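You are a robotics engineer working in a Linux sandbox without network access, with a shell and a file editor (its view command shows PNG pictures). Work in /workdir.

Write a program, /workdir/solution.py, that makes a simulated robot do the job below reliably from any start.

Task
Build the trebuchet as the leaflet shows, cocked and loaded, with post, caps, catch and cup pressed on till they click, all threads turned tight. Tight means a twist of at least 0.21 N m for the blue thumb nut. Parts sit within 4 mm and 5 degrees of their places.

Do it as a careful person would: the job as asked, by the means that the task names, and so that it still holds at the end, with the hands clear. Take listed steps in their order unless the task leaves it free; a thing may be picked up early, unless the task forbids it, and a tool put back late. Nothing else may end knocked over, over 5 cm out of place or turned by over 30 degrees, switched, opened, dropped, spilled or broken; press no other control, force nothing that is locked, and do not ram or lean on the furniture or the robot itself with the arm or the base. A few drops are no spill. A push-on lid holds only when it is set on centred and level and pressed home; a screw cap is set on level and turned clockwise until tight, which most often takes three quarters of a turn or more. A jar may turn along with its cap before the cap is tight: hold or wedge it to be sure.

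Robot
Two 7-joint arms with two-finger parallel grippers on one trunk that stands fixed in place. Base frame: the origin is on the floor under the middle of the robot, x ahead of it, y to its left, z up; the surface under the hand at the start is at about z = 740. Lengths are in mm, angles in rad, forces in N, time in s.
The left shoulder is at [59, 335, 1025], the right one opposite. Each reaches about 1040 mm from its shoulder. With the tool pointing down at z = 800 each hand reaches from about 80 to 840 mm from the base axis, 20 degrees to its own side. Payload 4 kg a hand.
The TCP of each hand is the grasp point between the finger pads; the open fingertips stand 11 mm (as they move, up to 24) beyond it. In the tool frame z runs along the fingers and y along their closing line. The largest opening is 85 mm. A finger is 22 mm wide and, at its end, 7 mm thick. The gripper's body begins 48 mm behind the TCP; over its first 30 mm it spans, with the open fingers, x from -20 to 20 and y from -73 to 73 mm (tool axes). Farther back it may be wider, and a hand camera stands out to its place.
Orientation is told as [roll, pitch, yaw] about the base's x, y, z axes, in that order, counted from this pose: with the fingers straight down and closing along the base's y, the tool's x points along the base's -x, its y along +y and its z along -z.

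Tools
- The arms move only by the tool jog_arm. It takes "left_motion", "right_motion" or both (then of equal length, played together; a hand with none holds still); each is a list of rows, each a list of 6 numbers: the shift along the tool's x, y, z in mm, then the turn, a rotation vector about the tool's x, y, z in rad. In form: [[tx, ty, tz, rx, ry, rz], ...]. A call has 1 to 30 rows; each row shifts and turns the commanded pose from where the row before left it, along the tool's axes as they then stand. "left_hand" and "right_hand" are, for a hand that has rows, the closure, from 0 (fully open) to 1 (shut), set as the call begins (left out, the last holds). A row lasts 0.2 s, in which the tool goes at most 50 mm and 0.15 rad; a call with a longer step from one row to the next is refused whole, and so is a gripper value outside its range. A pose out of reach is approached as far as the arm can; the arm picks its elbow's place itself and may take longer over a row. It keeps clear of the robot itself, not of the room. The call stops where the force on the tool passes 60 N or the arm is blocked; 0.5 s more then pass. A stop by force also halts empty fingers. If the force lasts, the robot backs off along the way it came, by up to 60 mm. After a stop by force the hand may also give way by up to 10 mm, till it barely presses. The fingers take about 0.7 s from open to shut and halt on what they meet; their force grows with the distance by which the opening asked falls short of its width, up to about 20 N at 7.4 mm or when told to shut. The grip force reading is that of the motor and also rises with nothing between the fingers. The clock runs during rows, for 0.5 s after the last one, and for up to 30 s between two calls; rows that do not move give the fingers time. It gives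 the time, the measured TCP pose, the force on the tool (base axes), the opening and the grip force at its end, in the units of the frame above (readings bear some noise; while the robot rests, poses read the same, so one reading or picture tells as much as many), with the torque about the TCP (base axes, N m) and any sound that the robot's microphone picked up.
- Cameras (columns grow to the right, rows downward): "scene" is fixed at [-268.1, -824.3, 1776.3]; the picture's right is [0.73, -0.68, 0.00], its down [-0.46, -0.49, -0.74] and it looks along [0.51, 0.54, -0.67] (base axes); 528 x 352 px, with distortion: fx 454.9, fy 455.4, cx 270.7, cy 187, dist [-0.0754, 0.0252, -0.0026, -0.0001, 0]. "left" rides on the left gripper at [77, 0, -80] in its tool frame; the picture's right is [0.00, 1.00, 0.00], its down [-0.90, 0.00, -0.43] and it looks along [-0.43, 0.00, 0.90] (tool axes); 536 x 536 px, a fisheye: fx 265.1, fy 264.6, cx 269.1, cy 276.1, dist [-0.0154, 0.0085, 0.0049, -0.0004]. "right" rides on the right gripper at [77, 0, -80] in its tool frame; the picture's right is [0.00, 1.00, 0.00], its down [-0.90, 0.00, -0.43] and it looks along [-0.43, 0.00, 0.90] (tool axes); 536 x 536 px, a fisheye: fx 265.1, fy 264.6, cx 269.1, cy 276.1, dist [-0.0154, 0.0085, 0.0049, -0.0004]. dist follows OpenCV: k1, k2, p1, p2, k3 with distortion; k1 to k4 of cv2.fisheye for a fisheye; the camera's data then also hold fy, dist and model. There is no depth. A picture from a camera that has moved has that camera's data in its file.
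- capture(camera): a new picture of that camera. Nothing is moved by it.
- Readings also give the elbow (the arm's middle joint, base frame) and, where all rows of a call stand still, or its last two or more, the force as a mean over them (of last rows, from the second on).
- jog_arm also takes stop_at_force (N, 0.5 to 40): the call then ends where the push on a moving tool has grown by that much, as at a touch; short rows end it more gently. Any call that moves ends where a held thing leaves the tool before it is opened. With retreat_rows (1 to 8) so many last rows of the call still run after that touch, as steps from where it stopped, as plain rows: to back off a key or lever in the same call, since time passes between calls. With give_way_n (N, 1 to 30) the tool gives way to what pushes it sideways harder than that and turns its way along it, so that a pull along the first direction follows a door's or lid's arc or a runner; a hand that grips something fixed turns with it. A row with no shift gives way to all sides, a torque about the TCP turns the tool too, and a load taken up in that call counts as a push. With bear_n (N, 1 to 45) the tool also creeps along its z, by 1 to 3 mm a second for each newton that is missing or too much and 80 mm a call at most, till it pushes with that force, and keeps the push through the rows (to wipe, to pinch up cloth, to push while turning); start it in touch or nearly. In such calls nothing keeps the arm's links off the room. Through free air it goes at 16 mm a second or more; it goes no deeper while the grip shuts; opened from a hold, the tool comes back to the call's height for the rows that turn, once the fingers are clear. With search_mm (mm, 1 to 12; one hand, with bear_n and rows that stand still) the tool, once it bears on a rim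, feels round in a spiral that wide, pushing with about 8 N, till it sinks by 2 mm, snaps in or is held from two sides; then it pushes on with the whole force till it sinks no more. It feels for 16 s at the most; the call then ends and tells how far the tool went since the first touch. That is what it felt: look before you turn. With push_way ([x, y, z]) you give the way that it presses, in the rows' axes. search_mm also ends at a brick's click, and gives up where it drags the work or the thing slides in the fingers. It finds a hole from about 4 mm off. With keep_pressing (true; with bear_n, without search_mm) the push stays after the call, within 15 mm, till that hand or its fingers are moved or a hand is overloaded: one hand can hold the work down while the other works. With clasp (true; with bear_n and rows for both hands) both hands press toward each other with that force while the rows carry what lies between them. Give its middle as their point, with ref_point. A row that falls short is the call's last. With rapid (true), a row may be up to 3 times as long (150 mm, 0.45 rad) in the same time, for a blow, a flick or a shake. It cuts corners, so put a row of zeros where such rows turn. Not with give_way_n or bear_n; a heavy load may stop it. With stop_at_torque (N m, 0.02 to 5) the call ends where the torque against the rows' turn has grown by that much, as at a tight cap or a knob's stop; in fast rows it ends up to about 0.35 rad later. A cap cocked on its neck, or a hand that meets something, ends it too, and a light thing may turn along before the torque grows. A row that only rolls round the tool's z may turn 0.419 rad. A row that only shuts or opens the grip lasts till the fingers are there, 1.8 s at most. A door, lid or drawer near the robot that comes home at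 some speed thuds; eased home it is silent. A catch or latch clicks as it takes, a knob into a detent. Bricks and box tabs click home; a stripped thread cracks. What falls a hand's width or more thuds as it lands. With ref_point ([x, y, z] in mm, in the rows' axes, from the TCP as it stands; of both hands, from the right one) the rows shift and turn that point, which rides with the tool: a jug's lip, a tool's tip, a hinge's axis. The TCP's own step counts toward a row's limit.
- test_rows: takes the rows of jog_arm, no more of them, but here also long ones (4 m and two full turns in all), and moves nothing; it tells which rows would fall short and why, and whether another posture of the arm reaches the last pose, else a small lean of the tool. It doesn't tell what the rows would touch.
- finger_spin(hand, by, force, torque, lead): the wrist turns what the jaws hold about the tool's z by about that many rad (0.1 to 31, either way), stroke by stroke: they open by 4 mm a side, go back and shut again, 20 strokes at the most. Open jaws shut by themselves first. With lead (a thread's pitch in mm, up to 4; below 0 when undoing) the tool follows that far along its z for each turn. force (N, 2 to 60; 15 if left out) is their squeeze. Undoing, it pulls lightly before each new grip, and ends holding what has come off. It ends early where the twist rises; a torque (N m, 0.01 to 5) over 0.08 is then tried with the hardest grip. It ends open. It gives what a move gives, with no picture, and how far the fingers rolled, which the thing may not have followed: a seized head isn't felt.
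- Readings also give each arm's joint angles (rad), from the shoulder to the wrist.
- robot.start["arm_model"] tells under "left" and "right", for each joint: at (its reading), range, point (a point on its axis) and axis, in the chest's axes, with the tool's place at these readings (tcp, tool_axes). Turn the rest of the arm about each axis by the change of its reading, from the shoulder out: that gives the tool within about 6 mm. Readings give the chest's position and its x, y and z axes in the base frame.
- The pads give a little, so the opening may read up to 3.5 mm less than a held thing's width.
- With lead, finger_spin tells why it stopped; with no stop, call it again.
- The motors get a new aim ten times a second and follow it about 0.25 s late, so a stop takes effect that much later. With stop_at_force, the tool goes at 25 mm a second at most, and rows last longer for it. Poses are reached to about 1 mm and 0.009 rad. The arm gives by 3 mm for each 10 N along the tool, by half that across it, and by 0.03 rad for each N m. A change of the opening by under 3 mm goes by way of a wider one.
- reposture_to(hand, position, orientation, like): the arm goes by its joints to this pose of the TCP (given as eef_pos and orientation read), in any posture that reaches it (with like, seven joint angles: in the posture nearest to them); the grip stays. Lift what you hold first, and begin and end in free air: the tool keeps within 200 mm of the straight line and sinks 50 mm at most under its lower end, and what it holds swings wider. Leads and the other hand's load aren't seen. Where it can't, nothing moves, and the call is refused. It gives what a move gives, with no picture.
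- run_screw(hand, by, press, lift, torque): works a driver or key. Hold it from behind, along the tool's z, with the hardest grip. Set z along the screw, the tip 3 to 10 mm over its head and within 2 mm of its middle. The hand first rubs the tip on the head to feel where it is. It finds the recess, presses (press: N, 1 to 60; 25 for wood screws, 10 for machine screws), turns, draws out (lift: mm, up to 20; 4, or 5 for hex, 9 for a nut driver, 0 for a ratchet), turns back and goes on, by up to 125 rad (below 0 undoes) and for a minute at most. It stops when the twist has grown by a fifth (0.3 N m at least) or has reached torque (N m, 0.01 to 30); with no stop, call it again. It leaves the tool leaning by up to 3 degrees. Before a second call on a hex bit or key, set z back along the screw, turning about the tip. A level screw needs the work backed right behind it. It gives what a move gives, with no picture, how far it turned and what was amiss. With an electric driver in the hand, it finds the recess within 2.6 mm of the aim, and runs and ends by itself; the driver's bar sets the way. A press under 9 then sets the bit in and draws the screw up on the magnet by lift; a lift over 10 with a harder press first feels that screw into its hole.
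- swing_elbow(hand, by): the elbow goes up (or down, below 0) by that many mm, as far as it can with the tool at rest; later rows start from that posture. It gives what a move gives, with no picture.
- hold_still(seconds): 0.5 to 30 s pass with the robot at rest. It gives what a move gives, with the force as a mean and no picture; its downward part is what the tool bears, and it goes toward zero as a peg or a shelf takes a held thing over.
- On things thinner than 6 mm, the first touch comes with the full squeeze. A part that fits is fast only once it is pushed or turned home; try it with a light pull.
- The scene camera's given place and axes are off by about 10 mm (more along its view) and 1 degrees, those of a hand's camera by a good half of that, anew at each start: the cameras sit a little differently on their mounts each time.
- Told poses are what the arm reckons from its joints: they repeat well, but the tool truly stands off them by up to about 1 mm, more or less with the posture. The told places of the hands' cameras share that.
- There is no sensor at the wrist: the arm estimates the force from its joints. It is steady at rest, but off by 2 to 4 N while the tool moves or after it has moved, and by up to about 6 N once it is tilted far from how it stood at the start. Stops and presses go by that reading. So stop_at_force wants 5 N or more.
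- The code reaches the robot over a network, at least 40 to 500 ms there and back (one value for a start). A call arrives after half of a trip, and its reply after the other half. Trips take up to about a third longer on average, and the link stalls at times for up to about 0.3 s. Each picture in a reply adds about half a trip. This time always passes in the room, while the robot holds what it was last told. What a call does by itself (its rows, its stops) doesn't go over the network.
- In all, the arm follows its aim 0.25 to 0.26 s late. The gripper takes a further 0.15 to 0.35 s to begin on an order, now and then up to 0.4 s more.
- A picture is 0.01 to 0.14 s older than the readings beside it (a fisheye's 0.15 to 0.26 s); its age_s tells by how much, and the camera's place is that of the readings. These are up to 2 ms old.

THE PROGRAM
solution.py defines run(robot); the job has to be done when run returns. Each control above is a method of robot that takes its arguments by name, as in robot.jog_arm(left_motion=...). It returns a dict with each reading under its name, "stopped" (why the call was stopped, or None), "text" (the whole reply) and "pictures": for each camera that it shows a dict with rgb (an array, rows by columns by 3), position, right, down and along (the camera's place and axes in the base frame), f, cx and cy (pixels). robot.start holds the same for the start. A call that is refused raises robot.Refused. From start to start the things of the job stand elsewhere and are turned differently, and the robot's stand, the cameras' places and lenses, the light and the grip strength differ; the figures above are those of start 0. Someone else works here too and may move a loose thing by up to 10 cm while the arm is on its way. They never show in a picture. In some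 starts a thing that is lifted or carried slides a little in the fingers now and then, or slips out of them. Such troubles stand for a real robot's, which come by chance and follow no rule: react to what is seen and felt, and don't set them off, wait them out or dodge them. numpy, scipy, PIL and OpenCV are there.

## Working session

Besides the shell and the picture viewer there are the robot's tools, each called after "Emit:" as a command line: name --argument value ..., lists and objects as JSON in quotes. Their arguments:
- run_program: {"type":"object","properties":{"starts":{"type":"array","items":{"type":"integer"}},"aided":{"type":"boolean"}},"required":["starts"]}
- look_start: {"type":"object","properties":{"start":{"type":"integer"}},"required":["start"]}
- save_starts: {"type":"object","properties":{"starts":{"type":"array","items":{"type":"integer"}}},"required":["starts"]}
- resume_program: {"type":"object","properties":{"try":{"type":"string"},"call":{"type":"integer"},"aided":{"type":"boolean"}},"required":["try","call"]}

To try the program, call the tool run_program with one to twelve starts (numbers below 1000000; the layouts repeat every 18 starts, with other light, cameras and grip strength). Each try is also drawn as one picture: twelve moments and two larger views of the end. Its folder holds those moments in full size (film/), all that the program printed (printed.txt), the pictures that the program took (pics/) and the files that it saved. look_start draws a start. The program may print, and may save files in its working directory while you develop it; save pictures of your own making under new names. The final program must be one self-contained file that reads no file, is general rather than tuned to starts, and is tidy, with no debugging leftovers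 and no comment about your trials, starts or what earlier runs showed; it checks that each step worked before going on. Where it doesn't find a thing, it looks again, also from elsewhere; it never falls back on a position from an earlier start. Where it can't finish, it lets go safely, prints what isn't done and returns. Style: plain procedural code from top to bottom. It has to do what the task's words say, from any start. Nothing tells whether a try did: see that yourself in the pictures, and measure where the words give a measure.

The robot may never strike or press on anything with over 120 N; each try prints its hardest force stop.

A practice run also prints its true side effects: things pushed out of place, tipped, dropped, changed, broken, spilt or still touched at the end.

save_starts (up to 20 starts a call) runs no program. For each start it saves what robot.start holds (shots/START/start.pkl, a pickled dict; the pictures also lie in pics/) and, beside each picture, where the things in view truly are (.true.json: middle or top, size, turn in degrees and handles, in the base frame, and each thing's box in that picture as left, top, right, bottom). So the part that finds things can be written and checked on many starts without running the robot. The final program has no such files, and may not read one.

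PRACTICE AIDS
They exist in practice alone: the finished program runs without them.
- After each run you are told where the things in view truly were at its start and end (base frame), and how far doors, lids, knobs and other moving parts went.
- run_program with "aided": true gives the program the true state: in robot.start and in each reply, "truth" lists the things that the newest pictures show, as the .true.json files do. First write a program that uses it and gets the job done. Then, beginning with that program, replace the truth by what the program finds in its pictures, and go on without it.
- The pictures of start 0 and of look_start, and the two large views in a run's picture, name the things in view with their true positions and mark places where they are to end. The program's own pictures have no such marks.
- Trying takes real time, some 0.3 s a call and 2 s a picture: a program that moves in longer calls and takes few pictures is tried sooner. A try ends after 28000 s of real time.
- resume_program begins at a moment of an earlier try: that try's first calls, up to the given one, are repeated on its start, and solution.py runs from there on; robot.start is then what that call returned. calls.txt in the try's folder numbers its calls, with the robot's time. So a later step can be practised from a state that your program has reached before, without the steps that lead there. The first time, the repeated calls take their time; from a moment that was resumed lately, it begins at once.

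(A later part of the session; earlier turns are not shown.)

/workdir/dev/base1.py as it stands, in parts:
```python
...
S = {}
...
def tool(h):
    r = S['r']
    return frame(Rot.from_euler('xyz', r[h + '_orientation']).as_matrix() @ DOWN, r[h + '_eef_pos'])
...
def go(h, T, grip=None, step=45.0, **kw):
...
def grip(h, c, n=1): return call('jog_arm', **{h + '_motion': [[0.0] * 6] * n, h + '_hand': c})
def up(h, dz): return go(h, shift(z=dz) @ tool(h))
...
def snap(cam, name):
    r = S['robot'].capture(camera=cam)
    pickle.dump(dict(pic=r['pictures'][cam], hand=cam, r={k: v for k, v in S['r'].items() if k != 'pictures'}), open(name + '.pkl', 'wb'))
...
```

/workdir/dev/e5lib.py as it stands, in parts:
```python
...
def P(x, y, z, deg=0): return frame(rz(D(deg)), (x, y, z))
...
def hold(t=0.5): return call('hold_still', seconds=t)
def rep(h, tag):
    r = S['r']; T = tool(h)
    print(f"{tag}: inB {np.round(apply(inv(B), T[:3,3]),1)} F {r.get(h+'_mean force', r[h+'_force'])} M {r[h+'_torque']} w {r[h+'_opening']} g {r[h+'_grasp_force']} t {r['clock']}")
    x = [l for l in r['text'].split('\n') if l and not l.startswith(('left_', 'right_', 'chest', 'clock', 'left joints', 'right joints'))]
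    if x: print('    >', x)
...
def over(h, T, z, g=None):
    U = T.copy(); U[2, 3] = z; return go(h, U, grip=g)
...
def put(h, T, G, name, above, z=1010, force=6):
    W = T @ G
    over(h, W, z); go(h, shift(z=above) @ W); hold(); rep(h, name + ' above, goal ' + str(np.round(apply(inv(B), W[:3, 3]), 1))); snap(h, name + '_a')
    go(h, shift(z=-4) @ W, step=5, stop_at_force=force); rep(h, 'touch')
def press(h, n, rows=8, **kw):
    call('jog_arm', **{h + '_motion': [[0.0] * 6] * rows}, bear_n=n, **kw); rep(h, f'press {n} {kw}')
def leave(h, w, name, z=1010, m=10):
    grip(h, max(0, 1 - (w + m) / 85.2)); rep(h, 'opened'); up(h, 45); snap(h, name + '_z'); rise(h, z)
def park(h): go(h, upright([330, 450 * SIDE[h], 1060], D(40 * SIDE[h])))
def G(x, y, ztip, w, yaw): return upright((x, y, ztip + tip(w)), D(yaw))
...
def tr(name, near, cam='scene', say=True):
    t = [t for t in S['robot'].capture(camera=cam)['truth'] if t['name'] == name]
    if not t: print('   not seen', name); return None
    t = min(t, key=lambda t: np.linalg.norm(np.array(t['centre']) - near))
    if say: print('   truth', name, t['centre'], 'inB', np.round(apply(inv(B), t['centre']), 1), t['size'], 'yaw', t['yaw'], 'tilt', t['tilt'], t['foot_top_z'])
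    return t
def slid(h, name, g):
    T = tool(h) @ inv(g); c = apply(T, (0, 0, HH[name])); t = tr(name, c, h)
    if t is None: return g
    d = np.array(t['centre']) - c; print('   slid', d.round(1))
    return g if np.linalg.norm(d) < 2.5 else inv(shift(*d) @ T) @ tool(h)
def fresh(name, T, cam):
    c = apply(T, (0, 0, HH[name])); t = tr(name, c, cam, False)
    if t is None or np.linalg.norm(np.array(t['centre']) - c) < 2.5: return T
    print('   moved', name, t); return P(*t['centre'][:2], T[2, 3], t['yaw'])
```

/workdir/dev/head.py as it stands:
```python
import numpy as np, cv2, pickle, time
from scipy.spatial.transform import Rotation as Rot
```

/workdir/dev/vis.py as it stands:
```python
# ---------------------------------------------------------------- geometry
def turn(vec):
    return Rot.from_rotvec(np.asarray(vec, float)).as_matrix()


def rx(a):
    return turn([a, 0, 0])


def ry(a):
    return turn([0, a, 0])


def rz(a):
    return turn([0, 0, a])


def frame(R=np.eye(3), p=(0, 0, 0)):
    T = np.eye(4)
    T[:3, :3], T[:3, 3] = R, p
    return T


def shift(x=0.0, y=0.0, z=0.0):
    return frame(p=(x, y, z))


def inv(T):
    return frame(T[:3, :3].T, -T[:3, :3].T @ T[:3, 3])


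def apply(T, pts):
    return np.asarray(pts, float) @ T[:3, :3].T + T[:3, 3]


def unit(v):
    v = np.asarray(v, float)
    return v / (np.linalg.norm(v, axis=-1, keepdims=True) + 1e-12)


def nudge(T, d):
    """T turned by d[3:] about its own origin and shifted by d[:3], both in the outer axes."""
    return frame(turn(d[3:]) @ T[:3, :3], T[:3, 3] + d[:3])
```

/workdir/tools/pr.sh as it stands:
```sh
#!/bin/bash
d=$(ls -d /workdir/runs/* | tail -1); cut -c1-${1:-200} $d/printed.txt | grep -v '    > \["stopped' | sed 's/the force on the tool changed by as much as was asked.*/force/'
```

Emit:
resume_program --try "runs/007_start0" --call 56 --aided true

```text
start 0: the program ran to its end; ended at 116 s after 40 calls; force stops 0; side effects: none; picture: runs/009_start0/film.png
truly, at the start (base frame, mm): trebuchet base middle [470.0, -33.0, 759.0], turned -89.0 degrees; ballast block middle [547.0, -248.0, 755.0], turned 70.0 degrees; ballast block middle [349.0, -327.0, 755.0], turned -5.0 degrees; tower frame middle [527.0, 295.0, 830.0], turned -103.0 degrees; tower frame middle [595.0, 280.0, 830.0], turned -103.0 degrees; cross tie middle [337.0, 399.0, 744.0], turned 8.0 degrees; cross tie middle [308.0, 237.0, 744.0], turned -74.0 degrees; throwing arm middle [602.0, -53.0, 779.0], turned -90.0 degrees; counterweight disc middle [333.0, -479.0, 744.0], turned 98.0 degrees; counterweight disc middle [370.0, -398.0, 744.0], turned -68.0 degrees; counterweight disc middle [372.0, -244.0, 744.0], turned 93.0 degrees; contest ball middle [466.0, -378.0, 766.0], turned -111.0 degrees; bearing cap middle [578.0, 421.0, 747.0], turned -17.0 degrees; bearing cap middle [315.0, 55.0, 747.0], turned -86.0 degrees; catch post middle [336.0,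 329.0, 817.0], turned 159.0 degrees; arm catch middle [400.0, 260.0, 754.0], turned 10.0 degrees
truly, at the end (base frame, mm): trebuchet base middle [470.0, -33.0, 759.0], turned -89.0 degrees; ballast block middle [497.0, -294.0, 755.0], turned 68.0 degrees; ballast block middle [468.0, 113.0, 770.0], turned 91.0 degrees; tower frame middle [515.0, 296.0, 830.0], turned -103.0 degrees; tower frame middle [504.0, 17.0, 835.0], turned -89.0 degrees; cross tie middle [337.0, 399.0, 744.0], turned 8.0 degrees; cross tie middle [308.0, 237.0, 744.0], turned -74.0 degrees; throwing arm middle [602.0, -53.0, 779.0], turned -90.0 degrees; counterweight disc middle [333.0, -479.0, 744.0], turned 98.0 degrees; counterweight disc middle [370.0, -398.0, 744.0], turned -68.0 degrees; counterweight disc middle [372.0, -244.0, 744.0], turned 93.0 degrees; contest ball middle [466.0, -378.0, 766.0], turned -111.0 degrees; bearing cap middle [578.0, 421.0, 747.0], turned -17.0 degrees; bearing cap middle [315.0, 55.0, 747.0], turned -86.0 degrees; catch post middle [471.0, -128.0, 832.0], turned 91.0 degrees; arm catch middle [400.0, 260.0, 754.0], turned 10.0 degrees
, -1.9] M [-0.24, -0.12, 0.09] w 0.0 g 14.5 t 79.2
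opened: inB [-51.4 -22.9 259.3] F [-0.24, 1.01, -3.0] M [-0.21, -0.25, 0.02] w 18.0 g 0.1 t 80.3
gripped: inB [-363.3 -128.6  136.8] F [-0.42, 2.37, -1.8] M [-0.44, -0.1, 0.05] w 15.5 g 20.2 t 89.1
lifted: inB [-362.8 -128.3  240.2] F [0.5, 1.1, -1.9] M [-0.28, -0.04, -0.12] w 15.5 g 19.6 t 91.2
   truth catch post [337.0, 328.0, 921.0] inB [-362.7 -128.3  181. ] [16.0, 31.0, 155.0] yaw 158.0 tilt 0 [844.0, 999.0]
   slid [ 0.4 -0.   0.3]
carried: inB [  93.4 -110.7  190.1] F [1.2, 0.7, -2.7] M [-0.19, 0.23, -0.01] w 15.5 g 20.1 t 96.7
   truth catch post [361.0, -128.0, 870.0] inB [  93.6 -110.2  130. ] [16.0, 31.0, 155.0] yaw 91.0 tilt 0 [793.0, 948.0]
   slid [ 0.5 -0.  -0.6]
post above, goal [ 95.   -0.  151.8]: inB [ 94.7   0.  180.8] F [0.86, 0.13, -4.01] M [-0.15, 0.12, -0.04] w 15.5 g 19.7 t 101.2
  stopped: stopped in row 7 (left hand): the force on the tool changed by as much as was asked; the commanded pose now lies on the row's line, as far along as the tool got
touch: inB [ 94.5  -0.3 152. ] F [0.5, 0.6, -0.7] M [-0.2, -0.04, 0.07] w 15.5 g 19.9 t 103.7
    > ['heard: snap', "stopped in row 7 (left hand): the force on the tool changed by as much as was asked; the commanded pose now lies on the row's line, as far along as the tool got"]
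press 8 {}: inB [ 94.6  -0.2 152. ] F [-3.28, 3.06, 6.9] M [-0.02, -0.04, 0.07] w 15.5 g 19.6 t 105.8
   truth catch post [471.0, -127.0, 832.0] inB [94.  -0.2 92. ] [16.0, 31.0, 155.0] yaw 91.0 tilt 0 [755.0, 910.0]
   slid [-0.   0.6 -0.5]
press 14 {}: inB [ 94.7  -0.2 152. ] F [-4.51, 4.47, 12.99] M [0.07, 0.06, 0.01] w 15.5 g 19.8 t 108.1
   truth catch post [471.0, -127.0, 832.0] inB [94.  -0.2 92. ] [16.0, 31.0, 155.0] yaw 91.0 tilt 0 [755.0, 910.0]
   slid [-0.   0.7 -0.5]
press 20 {}: inB [ 94.7  -0.2 151.9] F [-5.0, 4.43, 18.45] M [0.16, 0.03, 0.03] w 15.5 g 20.1 t 110.3
   truth catch post [471.0, -127.0, 832.0] inB [94.  -0.2 92. ] [16.0, 31.0, 155.0] yaw 91.0 tilt 0 [755.0, 910.0]
   slid [-0.1  0.8 -0.4]
press 28 {}: inB [ 95.3   2.8 135.2] F [-3.75, 5.82, 19.17] M [0.0, 0.18, 0.05] w 15.5 g 19.9 t 112.5
   truth catch post [471.0, -128.0, 832.0] inB [95.  -0.2 92. ] [16.0, 31.0, 155.0] yaw 91.0 tilt 0 [755.0, 910.0]
   slid [-3.5  0.5 16.3]
opened: inB [ 95.2   2.8 135. ] F [1.18, 1.23, -1.94] M [-0.2, 0.15, 0.07] w 26.0 g 0.1 t 114.2
   truth catch post [471.0, -128.0, 832.0] inB [95.  -0.2 92. ] [16.0, 31.0, 155.0] yaw 91.0 tilt 0 [755.0, 910.0]
```

```bash
cd /workdir && tools/pr.sh | head -12; cat runs/009_start0/calls.txt | tail -42 | tr '\n' ';'
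```

```text
   truth tower frame [515.0, 296.0, 830.0] inB [-328.4   49.3   90. ] [120.0, 8.0, 160.0] yaw -103.0 tilt 9 [750.0, 909.0]
   slid [-11.7   0.6 -90.2]
  stopped: stopped in row 1 (left hand): the held thing left the tool; the commanded pose is now the measured one
tower1 above, goal [-51.4 -22.8 263.1]: inB [-53.2 -21.5 294.3] F [0.08, -0.84, -1.19] M [0.01, -0.02, -0.14] w 0.0 g 14.3 t 77.0
touch: inB [-51.5 -22.8 259.1] F [-0.1, 1.2, -1.9] M [-0.24, -0.12, 0.09] w 0.0 g 14.5 t 79.2
opened: inB [-51.4 -22.9 259.3] F [-0.24, 1.01, -3.0] M [-0.21, -0.25, 0.02] w 18.0 g 0.1 t 80.3
gripped: inB [-363.3 -128.6  136.8] F [-0.42, 2.37, -1.8] M [-0.44, -0.1, 0.05] w 15.5 g 20.2 t 89.1
lifted: inB [-362.8 -128.3  240.2] F [0.5, 1.1, -1.9] M [-0.28, -0.04, -0.12] w 15.5 g 19.6 t 91.2
   truth catch post [337.0, 328.0, 921.0] inB [-362.7 -128.3  181. ] [16.0, 31.0, 155.0] yaw 158.0 tilt 0 [844.0, 999.0]
   slid [ 0.4 -0.   0.3]
carried: inB [  93.4 -110.7  190.1] F [1.2, 0.7, -2.7] M [-0.19, 0.23, -0.01] w 15.5 g 20.1 t 96.7
   truth catch post [361.0, -128.0, 870.0] inB [  93.6 -110.2  130. ] [16.0, 31.0, 155.0] yaw 91.0 tilt 0 [793.0, 948.0]
55 70.8 s jog_arm;56 71.9 s hold_still;57 72.9 s jog_arm;58 73.0 s capture;59 73.8 s jog_arm;60 75.9 s jog_arm;61 77.0 s hold_still;62 77.0 s capture;63 79.2 s jog_arm;64 80.3 s jog_arm;65 81.1 s jog_arm;66 81.1 s capture;67 82.1 s jog_arm;68 84.4 s jog_arm;69 85.3 s jog_arm;70 86.7 s jog_arm;71 88.0 s jog_arm;72 89.1 s hold_still;73 90.2 s jog_arm;74 91.2 s jog_arm;75 91.2 s capture;76 93.2 s jog_arm;77 96.7 s jog_arm;78 96.7 s capture;79 98.7 s jog_arm;80 100.2 s jog_arm;81 101.2 s hold_still;82 101.3 s capture;83 103.7 s jog_arm;84 105.8 s jog_arm;85 105.9 s capture;86 108.1 s jog_arm;87 108.1 s capture;88 110.3 s jog_arm;89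 110.4 s capture;90 112.5 s jog_arm;91 112.6 s capture;92 114.2 s jog_arm;93 115.0 s jog_arm;94 115.0 s capture;95 116.2 s jog_arm;96 116.2 s capture;
```

```bash
cd /workdir
cat > dev/e6.py <<'EOF'
def pick2(h, name, T, G, w, z=1010, m=14):
    for k in range(3):
        over(h, T @ G, z, max(0, 1 - (w + m) / 85.2)); go(h, shift(z=40) @ T @ G); T = fresh(name, T, h); W = T @ G
        go(h, shift(z=40) @ W); go(h, W, step=10); grip(h, 1.0); hold(); rep(h, 'gripped ' + name)
        g = inv(T) @ tool(h)
        go(h, shift(z=20) @ W, step=2.5); rep(h, 'lifted'); over(h, W, z); rep(h, 'up')
        if S['r'][h + '_opening'] > 2: return slid(h, name, g)
def put2(h, name, T, g, tag, above, z=1010, force=6):
    over(h, T @ g, z); g = slid(h, name, g); put(h, T, g, tag, above, z, force); slid(h, name, g); return g
def run(robot):
    S['robot'] = robot; S['r'] = robot.start
    h = 'left'
    T = P(526.97, 294.56, 750, -102.7); g = inv(T) @ tool(h)
    go(h, shift(z=20) @ tool(h), step=1.5); up(h, 70); g = slid(h, 'tower frame', g); put2(h, 'tower frame', B @ P(-50, -35, 15), g, 'tower1', 32, z=990); leave(h, 8, 'tower1', z=990)
    g = pick2(h, 'catch post', P(336.72, 328.61, 740, 158.45), G(0, 0, 112, 16, -90), 16, z=980)
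    U = B @ P(95, 0, 15, 180) @ g; U[:3, 3] = (360, -128, 930); over(h, shift(y=-100) @ tool(h), 930); go(h, U)
    put2(h, 'catch post', B @ P(95, 0, 15, 180), g, 'post', 30, z=940, force=12); leave(h, 16, 'post')
    for i, (T, x) in enumerate([(P(308.05, 236.12, 740, -74.17), -101.2), (P(337.3, 398.6, 740, 8 - 180), 1.2)]):
        g = pick2(h, 'cross tie', T, G(0, 0, 1.0, 14, 180), 14, z=990); put2(h, 'cross tie', B @ P(x, 0, 44, 90 if i else -90), g, f'tie{i}', 25, z=990); press(h, 6); leave(h, 14, f'tie{i}', z=1010)
    g = pick2(h, 'throwing arm', P(602.56, -53.43, 752.5, -90.1), G(-20, 0, -3, 16, 180), 16, z=990); put2(h, 'throwing arm', B @ P(15, 0, 160), g, 'beam', 22, z=990); leave(h, 16, 'beam')
    tr('throwing arm', (470, -40, 900), h)
EOF
cat dev/head.py dev/vis.py dev/base1.py dev/e5lib.py dev/e6.py > solution.py
```

```text
(no output)
```

Emit:
resume_program --try "runs/007_start0" --call 56 --aided true

```text
start 0: the program ran to its end; ended at 196 s after 108 calls; force stops 0; side effects: none; picture: runs/010_start0/film.png
truly, at the start (base frame, mm): trebuchet base middle [470.0, -33.0, 759.0], turned -89.0 degrees; ballast block middle [547.0, -248.0, 755.0], turned 70.0 degrees; ballast block middle [349.0, -327.0, 755.0], turned -5.0 degrees; tower frame middle [527.0, 295.0, 830.0], turned -103.0 degrees; tower frame middle [595.0, 280.0, 830.0], turned -103.0 degrees; cross tie middle [337.0, 399.0, 744.0], turned 8.0 degrees; cross tie middle [308.0, 237.0, 744.0], turned -74.0 degrees; throwing arm middle [602.0, -53.0, 779.0], turned -90.0 degrees; counterweight disc middle [333.0, -479.0, 744.0], turned 98.0 degrees; counterweight disc middle [370.0, -398.0, 744.0], turned -68.0 degrees; counterweight disc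 middle [372.0, -244.0, 744.0], turned 93.0 degrees; contest ball middle [466.0, -378.0, 766.0], turned -111.0 degrees; bearing cap middle [578.0, 421.0, 747.0], turned -17.0 degrees; bearing cap middle [315.0, 55.0, 747.0], turned -86.0 degrees; catch post middle [336.0, 329.0, 817.0], turned 159.0 degrees; arm catch middle [400.0, 260.0, 754.0], turned 10.0 degrees
truly, at the end (base frame, mm): trebuchet base middle [470.0, -32.0, 759.0], turned -89.0 degrees; ballast block middle [497.0, -294.0, 755.0], turned 68.0 degrees; ballast block middle [468.0, 114.0, 770.0], turned 91.0 degrees; tower frame middle [434.0, 17.0, 835.0], turned -89.0 degrees; tower frame middle [504.0, 18.0, 835.0], turned -89.0 degrees; cross tie middle [470.0, -34.0, 790.0], turned -179.0 degrees; cross tie middle [468.0, 68.0, 790.0], turned -180.0 degrees; throwing arm middle [470.0, -48.0, 928.0], turned -89.0 degrees; counterweight disc middle [333.0, -479.0, 744.0], turned 98.0 degrees; counterweight disc middle [370.0, -398.0, 744.0], turned -68.0 degrees; counterweight disc middle [372.0, -244.0, 744.0], turned 93.0 degrees; contest ball middle [466.0, -378.0, 766.0], turned -111.0 degrees; bearing cap middle [315.0, 55.0, 747.0], turned -86.0 degrees; catch post middle [471.0, -127.0, 832.0], turned 91.0 degrees; blue thumb nut middle [356.0, -175.0, 747.0], turned -38.0 degrees; throwing cup middle [625.0, -365.0, 754.0], turned -85.0 degrees
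] yaw -179.0 tilt 0 [965.0, 975.0]
   slid [ 0.8  0.4 -0.5]
tie1 above, goal [ 1.3 -0.  68.7]: inB [ 0.9  0.4 94.1] F [1.52, 1.0, -1.91] M [-0.26, 0.07, -0.1] w 14.0 g 19.7 t 166.0
  stopped: stopped in row 5 (left hand): the force on the tool changed by as much as was asked; the commanded pose now lies on the row's line, as far along as the tool got
touch: inB [ 1.3 -0.3 82.9] F [-1.2, 0.2, -2.7] M [0.12, -0.17, -0.03] w 14.0 g 19.7 t 167.6
    > ["stopped in row 5 (left hand): the force on the tool changed by as much as was asked; the commanded pose now lies on the row's line, as far along as the tool got"]
   truth cross tie [470.0, -34.0, 803.0] inB [ 1.  0. 63.] [88.0, 14.0, 9.0] yaw -179.0 tilt 0 [798.0, 807.0]
   slid [0.2 0.1 0.2]
press 6 {}: inB [ 1.3 -0.2 69.8] F [-1.21, 2.49, 1.72] M [-0.14, 0.3, -0.02] w 14.0 g 19.9 t 169.8
opened: inB [ 1.2 -0.4 69.9] F [2.41, 1.51, -2.58] M [-0.25, 0.2, 0.04] w 24.0 g 0.0 t 171.4
gripped throwing arm: inB [  1.3 132.6  34.1] F [0.84, 0.9, -0.57] M [-0.22, 0.05, 0.0] w 16.0 g 19.7 t 182.8
lifted: inB [  2.  132.5  53.8] F [-0.6, 0.6, -3.7] M [-0.19, -0.12, -0.07] w 16.0 g 19.7 t 185.0
up: inB [  2.2 132.5 249.9] F [1.6, 2.2, -3.8] M [-0.5, 0.12, 0.0] w 16.0 g 20.1 t 186.5
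   truth throwing arm [603.0, -54.0, 995.0] inB [ 22.7 132.7 255. ] [288.0, 94.0, 56.0] yaw -90.0 tilt 0 [966.0, 1024.0]
   slid [ 0.4  0.3 -0.2]
   truth throwing arm [470.0, -48.0, 995.0] inB [ 1.50e+01 -2.00e-01  2.55e+02] [288.0, 94.0, 56.0] yaw -90.0 tilt 1 [965.0, 1024.0]
   slid [ 0.2 -0.8 -0.3]
beam above, goal [ -5.8   0.  181.6]: inB [ -5.1   0.4 204.6] F [-1.2, 2.22, -3.23] M [-0.4, -0.23, -0.03] w 16.0 g 19.9 t 190.7
  stopped: stopped in row 6 (left hand): the force on the tool changed by as much as was asked; the commanded pose now lies on the row's line, as far along as the tool got
touch: inB [-6.200e+00  1.000e-01  1.827e+02] F [0.8, 2.2, -0.7] M [-0.42, 0.04, 0.05] w 16.0 g 19.8 t 192.8
    > ["stopped in row 6 (left hand): the force on the tool changed by as much as was asked; the commanded pose now lies on the row's line, as far along as the tool got"]
   truth throwing arm [471.0, -48.0, 928.0] inB [ 15.    0.8 188. ] [288.0, 94.0, 56.0] yaw -89.0 tilt 0 [899.0, 956.0]
   slid [ 0.7 -0.4  0. ]
opened: inB [-6.100e+00  1.000e-01  1.827e+02] F [0.37, 2.14, -1.43] M [-0.43, 0.02, 0.05] w 26.5 g 0.0 t 194.0
   truth throwing arm [470.0, -48.0, 928.0] inB [ 15.   -0.2 188. ] [288.0, 94.0, 56.0] yaw -89.0 tilt 0 [900.0, 956.0]
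```

```bash
cd /workdir && tools/pr.sh 150 | grep -v 'truth' | cut -c1-130
```

```text
   slid [ 0.7 -0.5 -8.3]
   slid [-1.5 -0.6 -0.7]
tower1 above, goal [-49.8 -35.3 181.2]: inB [-50.  -35.4 213.2] F [-0.1, 0.9, -3.29] M [-0.23, -0.13, 0.01] w 8.0 g 19.9 t 80.9
  stopped: stopped in row 8 (left hand): force
touch: inB [-50.  -34.8 181.7] F [-0.3, 1.1, -0.9] M [-0.23, -0.09, 0.03] w 8.0 g 19.7 t 83.4
   slid [-0.9  0.6 -0.5]
opened: inB [-50.  -34.8 181.7] F [-0.27, 1.17, -0.9] M [-0.31, -0.13, 0.0] w 17.5 g 0.1 t 84.6
gripped catch post: inB [-363.6 -128.8  135.6] F [2.28, 1.69, -0.85] M [-0.3, 0.24, -0.05] w 15.5 g 20.2 t 93.9
lifted: inB [-364.1 -128.5  156.2] F [0.7, -0.2, -2.7] M [-0.07, 0.14, -0.15] w 15.5 g 20.1 t 96.3
up: inB [-362.7 -129.3  241.2] F [0.9, 1.8, -2.5] M [-0.35, 0.08, -0.11] w 15.5 g 19.5 t 97.2
   slid [-0.1 -0.1  0.1]
   slid [-0.1  0.3 -0.3]
post above, goal [ 94.7   0.2 150.6]: inB [ 94.8  -0.3 180.3] F [-0.1, 0.34, -0.8] M [-0.21, -0.09, 0.05] w 15.5 g 19.9 t 106.3
touch: inB [ 9.460e+01 -1.000e-01  1.511e+02] F [-4.0, 0.2, 4.0] M [0.24, -0.16, 0.07] w 15.5 g 19.5 t 108.4
    > ['heard: snap']
   slid [ 0.1  0.9 -0.8]
opened: inB [ 94.5  -0.3 151.1] F [-1.15, -1.39, -1.63] M [0.12, -0.3, 0.05] w 26.0 g 0.0 t 110.0
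gripped cross tie: inB [-270.7 -158.5   25.5] F [1.35, -0.17, -1.33] M [-0.09, 0.12, -0.04] w 14.0 g 19.4 t 123.2
lifted: inB [-271.7 -157.8   45.7] F [1.1, 1.1, -2.8] M [-0.29, 0.09, -0.14] w 14.0 g 19.6 t 125.4
up: inB [-270.5 -159.2  250. ] F [-0.1, 1.6, -2.7] M [-0.36, -0.1, -0.08] w 14.0 g 19.9 t 126.9
   slid [ 0.6 -0.1 -0.1]
   slid [ 0.2  0.6 -0.4]
tie0 above, goal [-101.4   -0.5   69.5]: inB [-101.5   -1.    94.1] F [-0.6, 1.06, -0.51] M [-0.33, -0.11, -0.04] w 14.0 g 20.0 t 
  stopped: stopped in row 6 (left hand): force
touch: inB [-101.4   -0.9   70.4] F [0.8, 0.2, -1.9] M [-0.12, 0.12, 0.07] w 14.0 g 18.8 t 137.6
   slid [ 0.8  0.8 -0.5]
press 6 {}: inB [-101.3   -0.8   70.4] F [-0.45, 1.6, 5.83] M [-0.11, 0.28, 0.08] w 14.0 g 19.8 t 139.8
opened: inB [-101.3   -0.9   70.4] F [1.15, 0.45, -2.48] M [-0.18, 0.15, 0.04] w 24.0 g 0.1 t 141.4
gripped cross tie: inB [-433.4 -127.1   24.7] F [0.27, 0.54, -0.5] M [-0.32, -0.02, 0.02] w 14.0 g 19.9 t 153.4
lifted: inB [-434.2 -127.    46.1] F [1.0, 0.5, -2.3] M [-0.26, 0.05, -0.15] w 14.0 g 19.6 t 155.8
up: inB [-433.4 -127.7  249.6] F [1.0, 0.2, -2.8] M [-0.13, 0.04, -0.11] w 14.0 g 19.8 t 157.3
   slid [0.2 0.5 0.5]
   slid [ 0.8  0.4 -0.5]
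tie1 above, goal [ 1.3 -0.  68.7]: inB [ 0.9  0.4 94.1] F [1.52, 1.0, -1.91] M [-0.26, 0.07, -0.1] w 14.0 g 19.7 t 166.0
  stopped: stopped in row 5 (left hand): force
touch: inB [ 1.3 -0.3 82.9] F [-1.2, 0.2, -2.7] M [0.12, -0.17, -0.03] w 14.0 g 19.7 t 167.6
   slid [0.2 0.1 0.2]
press 6 {}: inB [ 1.3 -0.2 69.8] F [-1.21, 2.49, 1.72] M [-0.14, 0.3, -0.02] w 14.0 g 19.9 t 169.8
opened: inB [ 1.2 -0.4 69.9] F [2.41, 1.51, -2.58] M [-0.25, 0.2, 0.04] w 24.0 g 0.0 t 171.4
gripped throwing arm: inB [  1.3 132.6  34.1] F [0.84, 0.9, -0.57] M [-0.22, 0.05, 0.0] w 16.0 g 19.7 t 182.8
lifted: inB [  2.  132.5  53.8] F [-0.6, 0.6, -3.7] M [-0.19, -0.12, -0.07] w 16.0 g 19.7 t 185.0
up: inB [  2.2 132.5 249.9] F [1.6, 2.2, -3.8] M [-0.5, 0.12, 0.0] w 16.0 g 20.1 t 186.5
   slid [ 0.4  0.3 -0.2]
   slid [ 0.2 -0.8 -0.3]
beam above, goal [ -5.8   0.  181.6]: inB [ -5.1   0.4 204.6] F [-1.2, 2.22, -3.23] M [-0.4, -0.23, -0.03] w 16.0 g 19.9 t 190.7
  stopped: stopped in row 6 (left hand): force
touch: inB [-6.200e+00  1.000e-01  1.827e+02] F [0.8, 2.2, -0.7] M [-0.42, 0.04, 0.05] w 16.0 g 19.8 t 192.8
   slid [ 0.7 -0.4  0. ]
opened: inB [-6.100e+00  1.000e-01  1.827e+02] F [0.37, 2.14, -1.43] M [-0.43, 0.02, 0.05] w 26.5 g 0.0 t 194.0
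```

```bash
cd /workdir && tail -2 runs/010_start0/calls.txt; sed -n '1,/^def run/p' dev/e6.py | head -n -1 >> dev/e5lib.py; cat > dev/e7.py <<'EOF'
def put3(h, name, T, g, tag, above, z=1010):
    over(h, T @ g, z); g = slid(h, name, g); W = T @ g
    go(h, shift(z=above) @ W); hold(); rep(h, tag + ' above, goal ' + str(np.round(apply(inv(B), W[:3, 3]), 1))); snap(h, tag + '_a')
    return g, W
def creep(h, W, zs):
    for z in zs:
        go(h, shift(z=z) @ W, step=3); rep(h, f' at {z}')
def run(robot):
    S['robot'] = robot; S['r'] = robot.start
    h = 'left'
    g = pick2(h, 'arm catch', P(400.63, 259.43, 740, 10.1), G(0, 0, 15.5, 6, 90), 6, z=990)
    g, W = put3(h, 'arm catch', B @ P(95, 0, 159, 0), g, 'catch', 20, z=990); creep(h, W, (8, 4, 2, 0, -2, -4)); slid(h, 'arm catch', g); leave(h, 6, 'catch', z=990); tr('arm catch', (470, -128, 910), h)
    for i, (T, y) in enumerate([(P(315.33, 54.26, 740, -85.7), -35), (P(578.5, 420.6, 740, -17 - 180), 35)]):
        g = pick2(h, 'bearing cap', T, G(0, 0, 3, 15, 180), 15, z=1010 if i else 990)
        g, W = put3(h, 'bearing cap', B @ P(-50, y, 164, 0), g, f'cap{i}', 20, z=1010); creep(h, W, (8, 4, 2, 0, -2, -4)); slid(h, 'bearing cap', g); leave(h, 15, f'cap{i}'); tr('bearing cap', apply(B, (-50, y, 170)), h)
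    park(h); h = 'right'
    for i, T in enumerate([P(372.14, -245.09, 740, 0), P(370.3, -398.5, 740, 0), P(333.3, -479.5, 740, 0)]):
        g = pick2(h, 'counterweight disc', T, G(0, 0, 1, 40, -90), 40, z=1020)
        g, W = put3(h, 'counterweight disc', B @ P(-115, 0, 172.3 + 9 * i, 0), g, f'disc{i}', 48 - 9 * i, z=1020)
        go(h, shift(z=-3) @ W, step=5, stop_at_force=6); rep(h, 'touch'); slid(h, 'counterweight disc', g); leave(h, 40, f'disc{i}', z=1020)
    g = pick2(h, 'blue thumb nut', P(356.6, -175.7, 740, 0), G(0, 0, 1.5, 30, -90), 30, z=1020)
    g, W = put3(h, 'blue thumb nut', B @ P(-115, 0, 199.3, 0), g, 'nut', 22, z=1020)
    go(h, W, step=5, stop_at_force=6); rep(h, 'touch'); slid(h, 'blue thumb nut', g)
EOF
cat dev/head.py dev/vis.py dev/base1.py dev/e5lib.py dev/e7.py > solution.py
```

```text
163 195.6 s jog_arm
164 195.6 s capture
```

Emit:
resume_program --try "runs/010_start0" --call 164 --aided true

```text
start 0: the program ran to its end; ended at 385 s after 162 calls; force stops 0; side effects: tb nut is still touched; tb catch is still touched; tb arm is still touched; picture: runs/011_start0/film.png
truly, at the start (base frame, mm): trebuchet base middle [470.0, -33.0, 759.0], turned -89.0 degrees; ballast block middle [547.0, -248.0, 755.0], turned 70.0 degrees; ballast block middle [349.0, -327.0, 755.0], turned -5.0 degrees; tower frame middle [527.0, 295.0, 830.0], turned -103.0 degrees; tower frame middle [595.0, 280.0, 830.0], turned -103.0 degrees; cross tie middle [337.0, 399.0, 744.0], turned 8.0 degrees; cross tie middle [308.0, 237.0, 744.0], turned -74.0 degrees; throwing arm middle [602.0, -53.0, 779.0], turned -90.0 degrees; counterweight disc middle [333.0, -479.0, 744.0], turned 98.0 degrees; counterweight disc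 middle [370.0, -398.0, 744.0], turned -68.0 degrees; counterweight disc middle [372.0, -244.0, 744.0], turned 93.0 degrees; contest ball middle [466.0, -378.0, 766.0], turned -111.0 degrees; bearing cap middle [578.0, 421.0, 747.0], turned -17.0 degrees; bearing cap middle [315.0, 55.0, 747.0], turned -86.0 degrees; catch post middle [336.0, 329.0, 817.0], turned 159.0 degrees; arm catch middle [400.0, 260.0, 754.0], turned 10.0 degrees
truly, at the end (base frame, mm): trebuchet base middle [470.0, -35.0, 759.0], turned -89.0 degrees; ballast block middle [497.0, -294.0, 755.0], turned 68.0 degrees; ballast block middle [468.0, 112.0, 770.0], turned 91.0 degrees; tower frame middle [434.0, 10.0, 838.0], turned -89.0 degrees; tower frame middle [504.0, 11.0, 838.0], turned -89.0 degrees; cross tie middle [470.0, -38.0, 790.0], turned -179.0 degrees; cross tie middle [308.0, 237.0, 744.0], turned -74.0 degrees; throwing arm middle [468.0, 32.0, 972.0], turned 92.0 degrees; counterweight disc middle [469.0, 33.0, 841.0], turned 0.0 degrees; counterweight disc middle [469.0, 24.0, 841.0], turned 179.0 degrees; counterweight disc middle [469.0, 15.0, 842.0], turned 1.0 degrees; contest ball middle [466.0, -378.0, 766.0], turned -111.0 degrees; bearing cap middle [504.0, 6.0, 917.0], turned 91.0 degrees; bearing cap middle [434.0, 5.0, 917.0], turned -89.0 degrees; catch post middle [471.0, -130.0, 834.0], turned 91.0 degrees; arm catch middle [465.0, 27.0, 1057.0], turned 107.0 degrees
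 -68.0 tilt 1 [996.0, 1006.0]
   slid [ 0.5 -0.4  0.7]
   truth counterweight disc [466.0, 84.0, 999.0] inB [-117.1   -2.5  259. ] [40.0, 40.0, 9.0] yaw -157.0 tilt 0 [994.0, 1003.0]
   slid [-1.2  1.1 -0.2]
disc1 above, goal [-1.152e+02  2.000e-01  2.053e+02]: inB [-114.2   -0.5  243.8] F [0.19, 0.3, -1.53] M [-0.06, 0.03, -0.08] w 39.5 g 20.2 t 332.7
touch: inB [-115.5    0.6  204.5] F [0.1, 0.4, 4.0] M [-0.28, 0.0, 0.11] w 39.5 g 19.7 t 335.1
   truth counterweight disc [468.0, 83.0, 925.0] inB [-116.    -0.5  185. ] [40.0, 40.0, 9.0] yaw -157.0 tilt 0 [920.0, 929.0]
   slid [-0.9  0.8 -0. ]
opened: inB [-115.2    0.3  202.4] F [-0.01, -0.22, 1.0] M [0.22, -0.06, 0.08] w 50.0 g 0.2 t 336.4
gripped counterweight disc: inB [ 443.8 -141.9   23.6] F [-0.87, 0.55, 1.61] M [-0.16, -0.23, 0.05] w 39.5 g 19.4 t 348.8
lifted: inB [ 445.2 -142.7   43.4] F [-0.1, -0.5, -1.1] M [0.14, -0.07, -0.08] w 39.5 g 19.5 t 351.1
up: inB [ 444.3 -143.1  279.9] F [0.1, -0.6, -2.1] M [0.03, 0.06, 0.02] w 39.5 g 19.8 t 352.9
   truth counterweight disc [333.0, -479.0, 1001.0] inB [ 444.2 -142.7  261. ] [40.0, 40.0, 9.0] yaw 98.0 tilt 0 [996.0, 1005.0]
   slid [0.9 1.  0.2]
   truth counterweight disc [470.0, 80.0, 999.0] inB [-113.     1.5  259. ] [40.0, 40.0, 9.0] yaw 9.0 tilt 0 [994.0, 1003.0]
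   slid [-0.2  0.4 -0.3]
disc2 above, goal [-114.5    0.9  213.9]: inB [-116.4    0.3  243.3] F [-0.74, -0.27, -1.29] M [0.03, -0.16, -0.07] w 39.5 g 19.7 t 359.9
touch: inB [-114.4    1.   213.8] F [0.3, 3.3, 3.7] M [-0.12, 0.04, 0.04] w 39.5 g 19.6 t 362.0
   truth counterweight disc [468.0, 82.0, 934.0] inB [-115.    -0.5  194. ] [40.0, 40.0, 9.0] yaw 9.0 tilt 0 [930.0, 939.0]
   slid [-0.7  0.1 -0.7]
opened: inB [-113.8    1.1  211.3] F [0.18, 1.44, 1.21] M [-0.08, -0.13, 0.03] w 50.0 g 0.1 t 363.2
   not seen blue thumb nut
gripped blue thumb nut: inB [ 141.1 -115.1   25.5] F [-0.38, 0.91, 0.04] M [-0.13, -0.15, 0.05] w 29.5 g 20.1 t 374.2
lifted: inB [ 140.9 -114.5   46.3] F [0.1, 1.2, -2.1] M [-0.09, 0.01, -0.01] w 29.5 g 19.5 t 376.4
up: inB [ 140.8 -115.6  279.8] F [0.0, 0.4, -0.2] M [-0.06, -0.05, 0.06] w 29.5 g 19.8 t 378.1
   not seen blue thumb nut
   not seen blue thumb nut
nut above, goal [-1.149e+02  1.000e-01  2.248e+02]: inB [-114.2    1.   246.8] F [0.86, -0.91, -0.91] M [0.09, 0.13, -0.06] w 29.5 g 19.7 t 383.4
touch: inB [-1.146e+02  1.000e-01  2.246e+02] F [2.1, 0.6, -0.4] M [-0.09, 0.27, -0.09] w 29.5 g 20.0 t 385.0
    > ['heard: pop']
   not seen blue thumb nut
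```

```bash
cd /workdir && tools/pr.sh 150 | grep -v '^lifted\|^up:' | sed 's/ M \[[^]]*\]//; s/ t [0-9.]*$//' | cut -c1-130
```

```text
gripped arm catch: inB [-293.2  -65.7   39.5] F [0.62, 0.64, -0.89] w 6.0 g 18.7
   truth arm catch [400.0, 259.0, 965.0] inB [-292.9  -66.2  225. ] [23.0, 38.0, 29.0] yaw 10.0 tilt 0 [951.0, 980.0]
   slid [-0.4  0.1  0. ]
   truth arm catch [472.0, -127.0, 964.0] inB [ 94.    0.8 224. ] [23.0, 38.0, 29.0] yaw -89.0 tilt 0 [949.0, 978.0]
   slid [1.1 0.4 0.6]
catch above, goal [ 9.480e+01 -1.000e-01  1.985e+02]: inB [ 94.8   0.3 219.9] F [0.49, 0.89, -1.86] w 6.0 g 18.6
 at 8: inB [ 95.2   0.5 205.8] F [0.4, -0.3, -3.0] w 6.0 g 18.3
 at 4: inB [ 94.9  -0.5 201.9] F [-0.9, 0.5, -3.0] w 6.0 g 18.7
 at 2: inB [ 94.8  -0.6 201.7] F [-0.7, 0.4, -0.7] w 6.0 g 18.9
 at 0: inB [ 94.7  -0.5 200.6] F [-1.1, 1.0, 3.2] w 6.0 g 18.5
    > ['heard: snap']
 at -2: inB [ 9.570e+01 -1.000e-01  1.996e+02] F [-1.5, 0.3, 7.0] w 6.0 g 19.2
 at -4: inB [ 9.530e+01 -1.000e-01  1.995e+02] F [-2.0, -0.2, 14.4] w 6.0 g 19.1
   truth arm catch [472.0, -128.0, 914.0] inB [ 95.    0.8 174. ] [23.0, 38.0, 29.0] yaw -90.0 tilt 0 [900.0, 929.0]
   slid [ 0.8  0.6 -0.3]
opened: inB [ 95.1  -0.3 199.5] F [-1.18, -0.79, -0.84] w 16.0 g 0.2
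   truth arm catch [471.0, -127.0, 914.0] inB [ 94.   -0.2 174. ] [23.0, 38.0, 29.0] yaw -90.0 tilt 0 [900.0, 929.0]
gripped bearing cap: inB [ -90.  -154.    27.4] F [2.34, -0.05, -1.9] w 14.5 g 19.3
   truth bearing cap [316.0, 54.0, 971.0] inB [ -89.  -152.8  231. ] [35.0, 15.0, 15.0] yaw -86.0 tilt 1 [963.0, 979.0]
   slid [-0.2  0.5  0.5]
   truth bearing cap [435.0, 17.0, 989.0] inB [-50.5 -34.3 249. ] [35.0, 15.0, 15.0] yaw -89.0 tilt 1 [981.0, 997.0]
   slid [-0.3  0.4  0.3]
cap0 above, goal [-50.8 -35.5 191.4]: inB [-51.1 -36.1 212. ] F [0.39, 1.37, -2.16] w 14.5 g 19.5
 at 8: inB [-50.3 -36.  199.4] F [-0.7, 0.0, -0.5] w 14.5 g 19.4
 at 4: inB [-50.7 -34.6 195.2] F [0.3, -1.4, -0.3] w 14.5 g 19.5
 at 2: inB [-50.6 -35.7 194.8] F [0.7, -0.1, 1.2] w 14.5 g 20.0
 at 0: inB [-50.6 -34.9 194.6] F [-0.2, 2.0, 6.5] w 14.5 g 19.6
 at -2: inB [-50.6 -34.7 194.4] F [0.4, 4.2, 14.4] w 14.5 g 20.5
 at -4: inB [-50.7 -34.7 194.1] F [-0.4, 4.9, 26.9] w 14.5 g 19.8
   truth bearing cap [435.0, 17.0, 914.0] inB [-50.5 -34.3 174. ] [35.0, 15.0, 15.0] yaw -89.0 tilt 0 [907.0, 922.0]
   slid [-0.4  0.7 -0.1]
opened: inB [-50.9 -34.9 194.6] F [1.69, -1.21, -1.28] w 25.2 g 0.1
   truth bearing cap [434.0, 17.0, 914.0] inB [-50.5 -35.3 174. ] [35.0, 15.0, 15.0] yaw -89.0 tilt 0 [906.0, 921.0]
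gripped bearing cap: inB [-452.1  113.7   27.9] F [-0.26, 0.75, 0.11] w 14.8 g 19.9
   truth bearing cap [579.0, 420.0, 990.0] inB [-451.6  114.9  250. ] [35.0, 15.0, 15.0] yaw -17.0 tilt 0 [982.0, 997.0]
   slid [-0.2  0.2  0.5]
   truth bearing cap [503.0, 19.0, 988.0] inB [-51.6  33.7 248. ] [35.0, 15.0, 15.0] yaw 90.0 tilt 0 [981.0, 996.0]
   slid [ 0.9  0.3 -0.1]
cap1 above, goal [-49.4  35.3 191.9]: inB [-49.   35.3 213. ] F [-0.06, -0.46, -2.25] w 14.8 g 19.7
 at 8: inB [-49.5  34.9 199.7] F [-0.7, 0.3, -1.6] w 14.5 g 19.4
 at 4: inB [-49.3  35.9 196. ] F [-1.4, 1.4, -3.4] w 14.5 g 19.3
 at 2: inB [-49.1  35.4 194.9] F [-1.3, 3.0, -0.8] w 14.5 g 20.5
 at 0: inB [-49.2  35.8 194.6] F [-0.7, 2.3, 2.7] w 14.5 g 19.5
 at -2: inB [-49.2  35.9 194.7] F [-0.4, 4.0, 9.6] w 14.5 g 19.6
 at -4: inB [-49.   35.4 194.5] F [0.1, 5.0, 20.2] w 14.5 g 19.8
   truth bearing cap [505.0, 17.0, 914.0] inB [-49.6  35.7 174. ] [35.0, 15.0, 15.0] yaw 91.0 tilt 0 [906.0, 922.0]
   slid [ 0.5 -0.   0. ]
opened: inB [-49.4  35.2 194.9] F [-0.21, 0.82, -3.88] w 25.2 g 0.1
   truth bearing cap [504.0, 18.0, 914.0] inB [-50.6  34.7 174. ] [35.0, 15.0, 15.0] yaw 91.0 tilt 0 [906.0, 921.0]
gripped counterweight disc: inB [ 210.9 -101.    23.9] F [1.41, 0.4, -0.33] w 40.0 g 19.8
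   truth counterweight disc [372.0, -244.0, 1000.0] inB [ 209.7 -100.7  260. ] [40.0, 40.0, 9.0] yaw 93.0 tilt 0 [996.0, 1005.0]
   slid [-0.4  0.3 -0.2]
   truth counterweight disc [467.0, 84.0, 998.0] inB [-117.1   -1.5  258. ] [40.0, 40.0, 9.0] yaw 5.0 tilt 0 [994.0, 1003.0]
   slid [-0.9  1.7 -0.9]
disc0 above, goal [-1.154e+02 -1.000e-01  1.962e+02]: inB [-1.156e+02 -2.000e-01  2.440e+02] F [0.69, -1.6, -1.55] w 40.0 g 20.1
touch: inB [-115.9    0.6  195.5] F [0.5, 0.3, 4.3] w 40.0 g 20.2
   truth counterweight disc [468.0, 84.0, 916.0] inB [-117.    -0.5  176. ] [40.0, 40.0, 9.0] yaw 4.0 tilt 0 [911.0, 920.0]
   slid [-1.2  1.6 -0.1]
opened: inB [-115.7    0.   193.4] F [0.74, 0.66, 2.27] w 50.5 g 0.1
gripped counterweight disc: inB [ 363.9 -104.6   24. ] F [1.33, -0.84, -0.27] w 39.5 g 19.7
   truth counterweight disc [371.0, -399.0, 1001.0] inB [ 364.7 -103.7  261. ] [40.0, 40.0, 9.0] yaw -68.0 tilt 1 [996.0, 1006.0]
   slid [ 0.5 -0.4  0.7]
   truth counterweight disc [466.0, 84.0, 999.0] inB [-117.1   -2.5  259. ] [40.0, 40.0, 9.0] yaw -157.0 tilt 0 [994.0, 1003.0]
   slid [-1.2  1.1 -0.2]
disc1 above, goal [-1.152e+02  2.000e-01  2.053e+02]: inB [-114.2   -0.5  243.8] F [0.19, 0.3, -1.53] w 39.5 g 20.2
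touch: inB [-115.5    0.6  204.5] F [0.1, 0.4, 4.0] w 39.5 g 19.7
   truth counterweight disc [468.0, 83.0, 925.0] inB [-116.    -0.5  185. ] [40.0, 40.0, 9.0] yaw -157.0 tilt 0 [920.0, 929.0]
   slid [-0.9  0.8 -0. ]
opened: inB [-115.2    0.3  202.4] F [-0.01, -0.22, 1.0] w 50.0 g 0.2
gripped counterweight disc: inB [ 443.8 -141.9   23.6] F [-0.87, 0.55, 1.61] w 39.5 g 19.4
   truth counterweight disc [333.0, -479.0, 1001.0] inB [ 444.2 -142.7  261. ] [40.0, 40.0, 9.0] yaw 98.0 tilt 0 [996.0, 1005.0]
   slid [0.9 1.  0.2]
   truth counterweight disc [470.0, 80.0, 999.0] inB [-113.     1.5  259. ] [40.0, 40.0, 9.0] yaw 9.0 tilt 0 [994.0, 1003.0]
   slid [-0.2  0.4 -0.3]
disc2 above, goal [-114.5    0.9  213.9]: inB [-116.4    0.3  243.3] F [-0.74, -0.27, -1.29] w 39.5 g 19.7
touch: inB [-114.4    1.   213.8] F [0.3, 3.3, 3.7] w 39.5 g 19.6
   truth counterweight disc [468.0, 82.0, 934.0] inB [-115.    -0.5  194. ] [40.0, 40.0, 9.0] yaw 9.0 tilt 0 [930.0, 939.0]
   slid [-0.7  0.1 -0.7]
opened: inB [-113.8    1.1  211.3] F [0.18, 1.44, 1.21] w 50.0 g 0.1
   not seen blue thumb nut
gripped blue thumb nut: inB [ 141.1 -115.1   25.5] F [-0.38, 0.91, 0.04] w 29.5 g 20.1
   not seen blue thumb nut
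   not seen blue thumb nut
nut above, goal [-1.149e+02  1.000e-01  2.248e+02]: inB [-114.2    1.   246.8] F [0.86, -0.91, -0.91] w 29.5 g 19.7
touch: inB [-1.146e+02  1.000e-01  2.246e+02] F [2.1, 0.6, -0.4] w 29.5 g 20.0
    > ['heard: pop']
   not seen blue thumb nut
```

```bash
cd /workdir && tail -4 runs/011_start0/calls.txt
cat > dev/e7.py <<'EOF'
def run(robot):
    S['robot'] = robot; S['r'] = robot.start
    h = 'right'
    T = tool(h)
    for dz in range(2, 19):
        go(h, shift(z=-dz) @ T, step=2); 
        if 'heard' in S['r']['text']: rep(h, 'HEARD')
        hold(); rep(h, f'down {dz} nutbottom {tool(h)[2,3]-740-25.5:.1f}')
        if dz in (4, 8, 10, 12): snap(h, f'n{dz}')
        t = tr('throwing arm', (470, -40, 930), h)
        if t and t['tilt'] > 8: break
EOF
cat dev/head.py dev/vis.py dev/base1.py dev/e5lib.py dev/e7.py > solution.py
```

```text
323 383.4 s hold_still
324 383.4 s capture
325 385.0 s jog_arm
326 385.0 s capture
```

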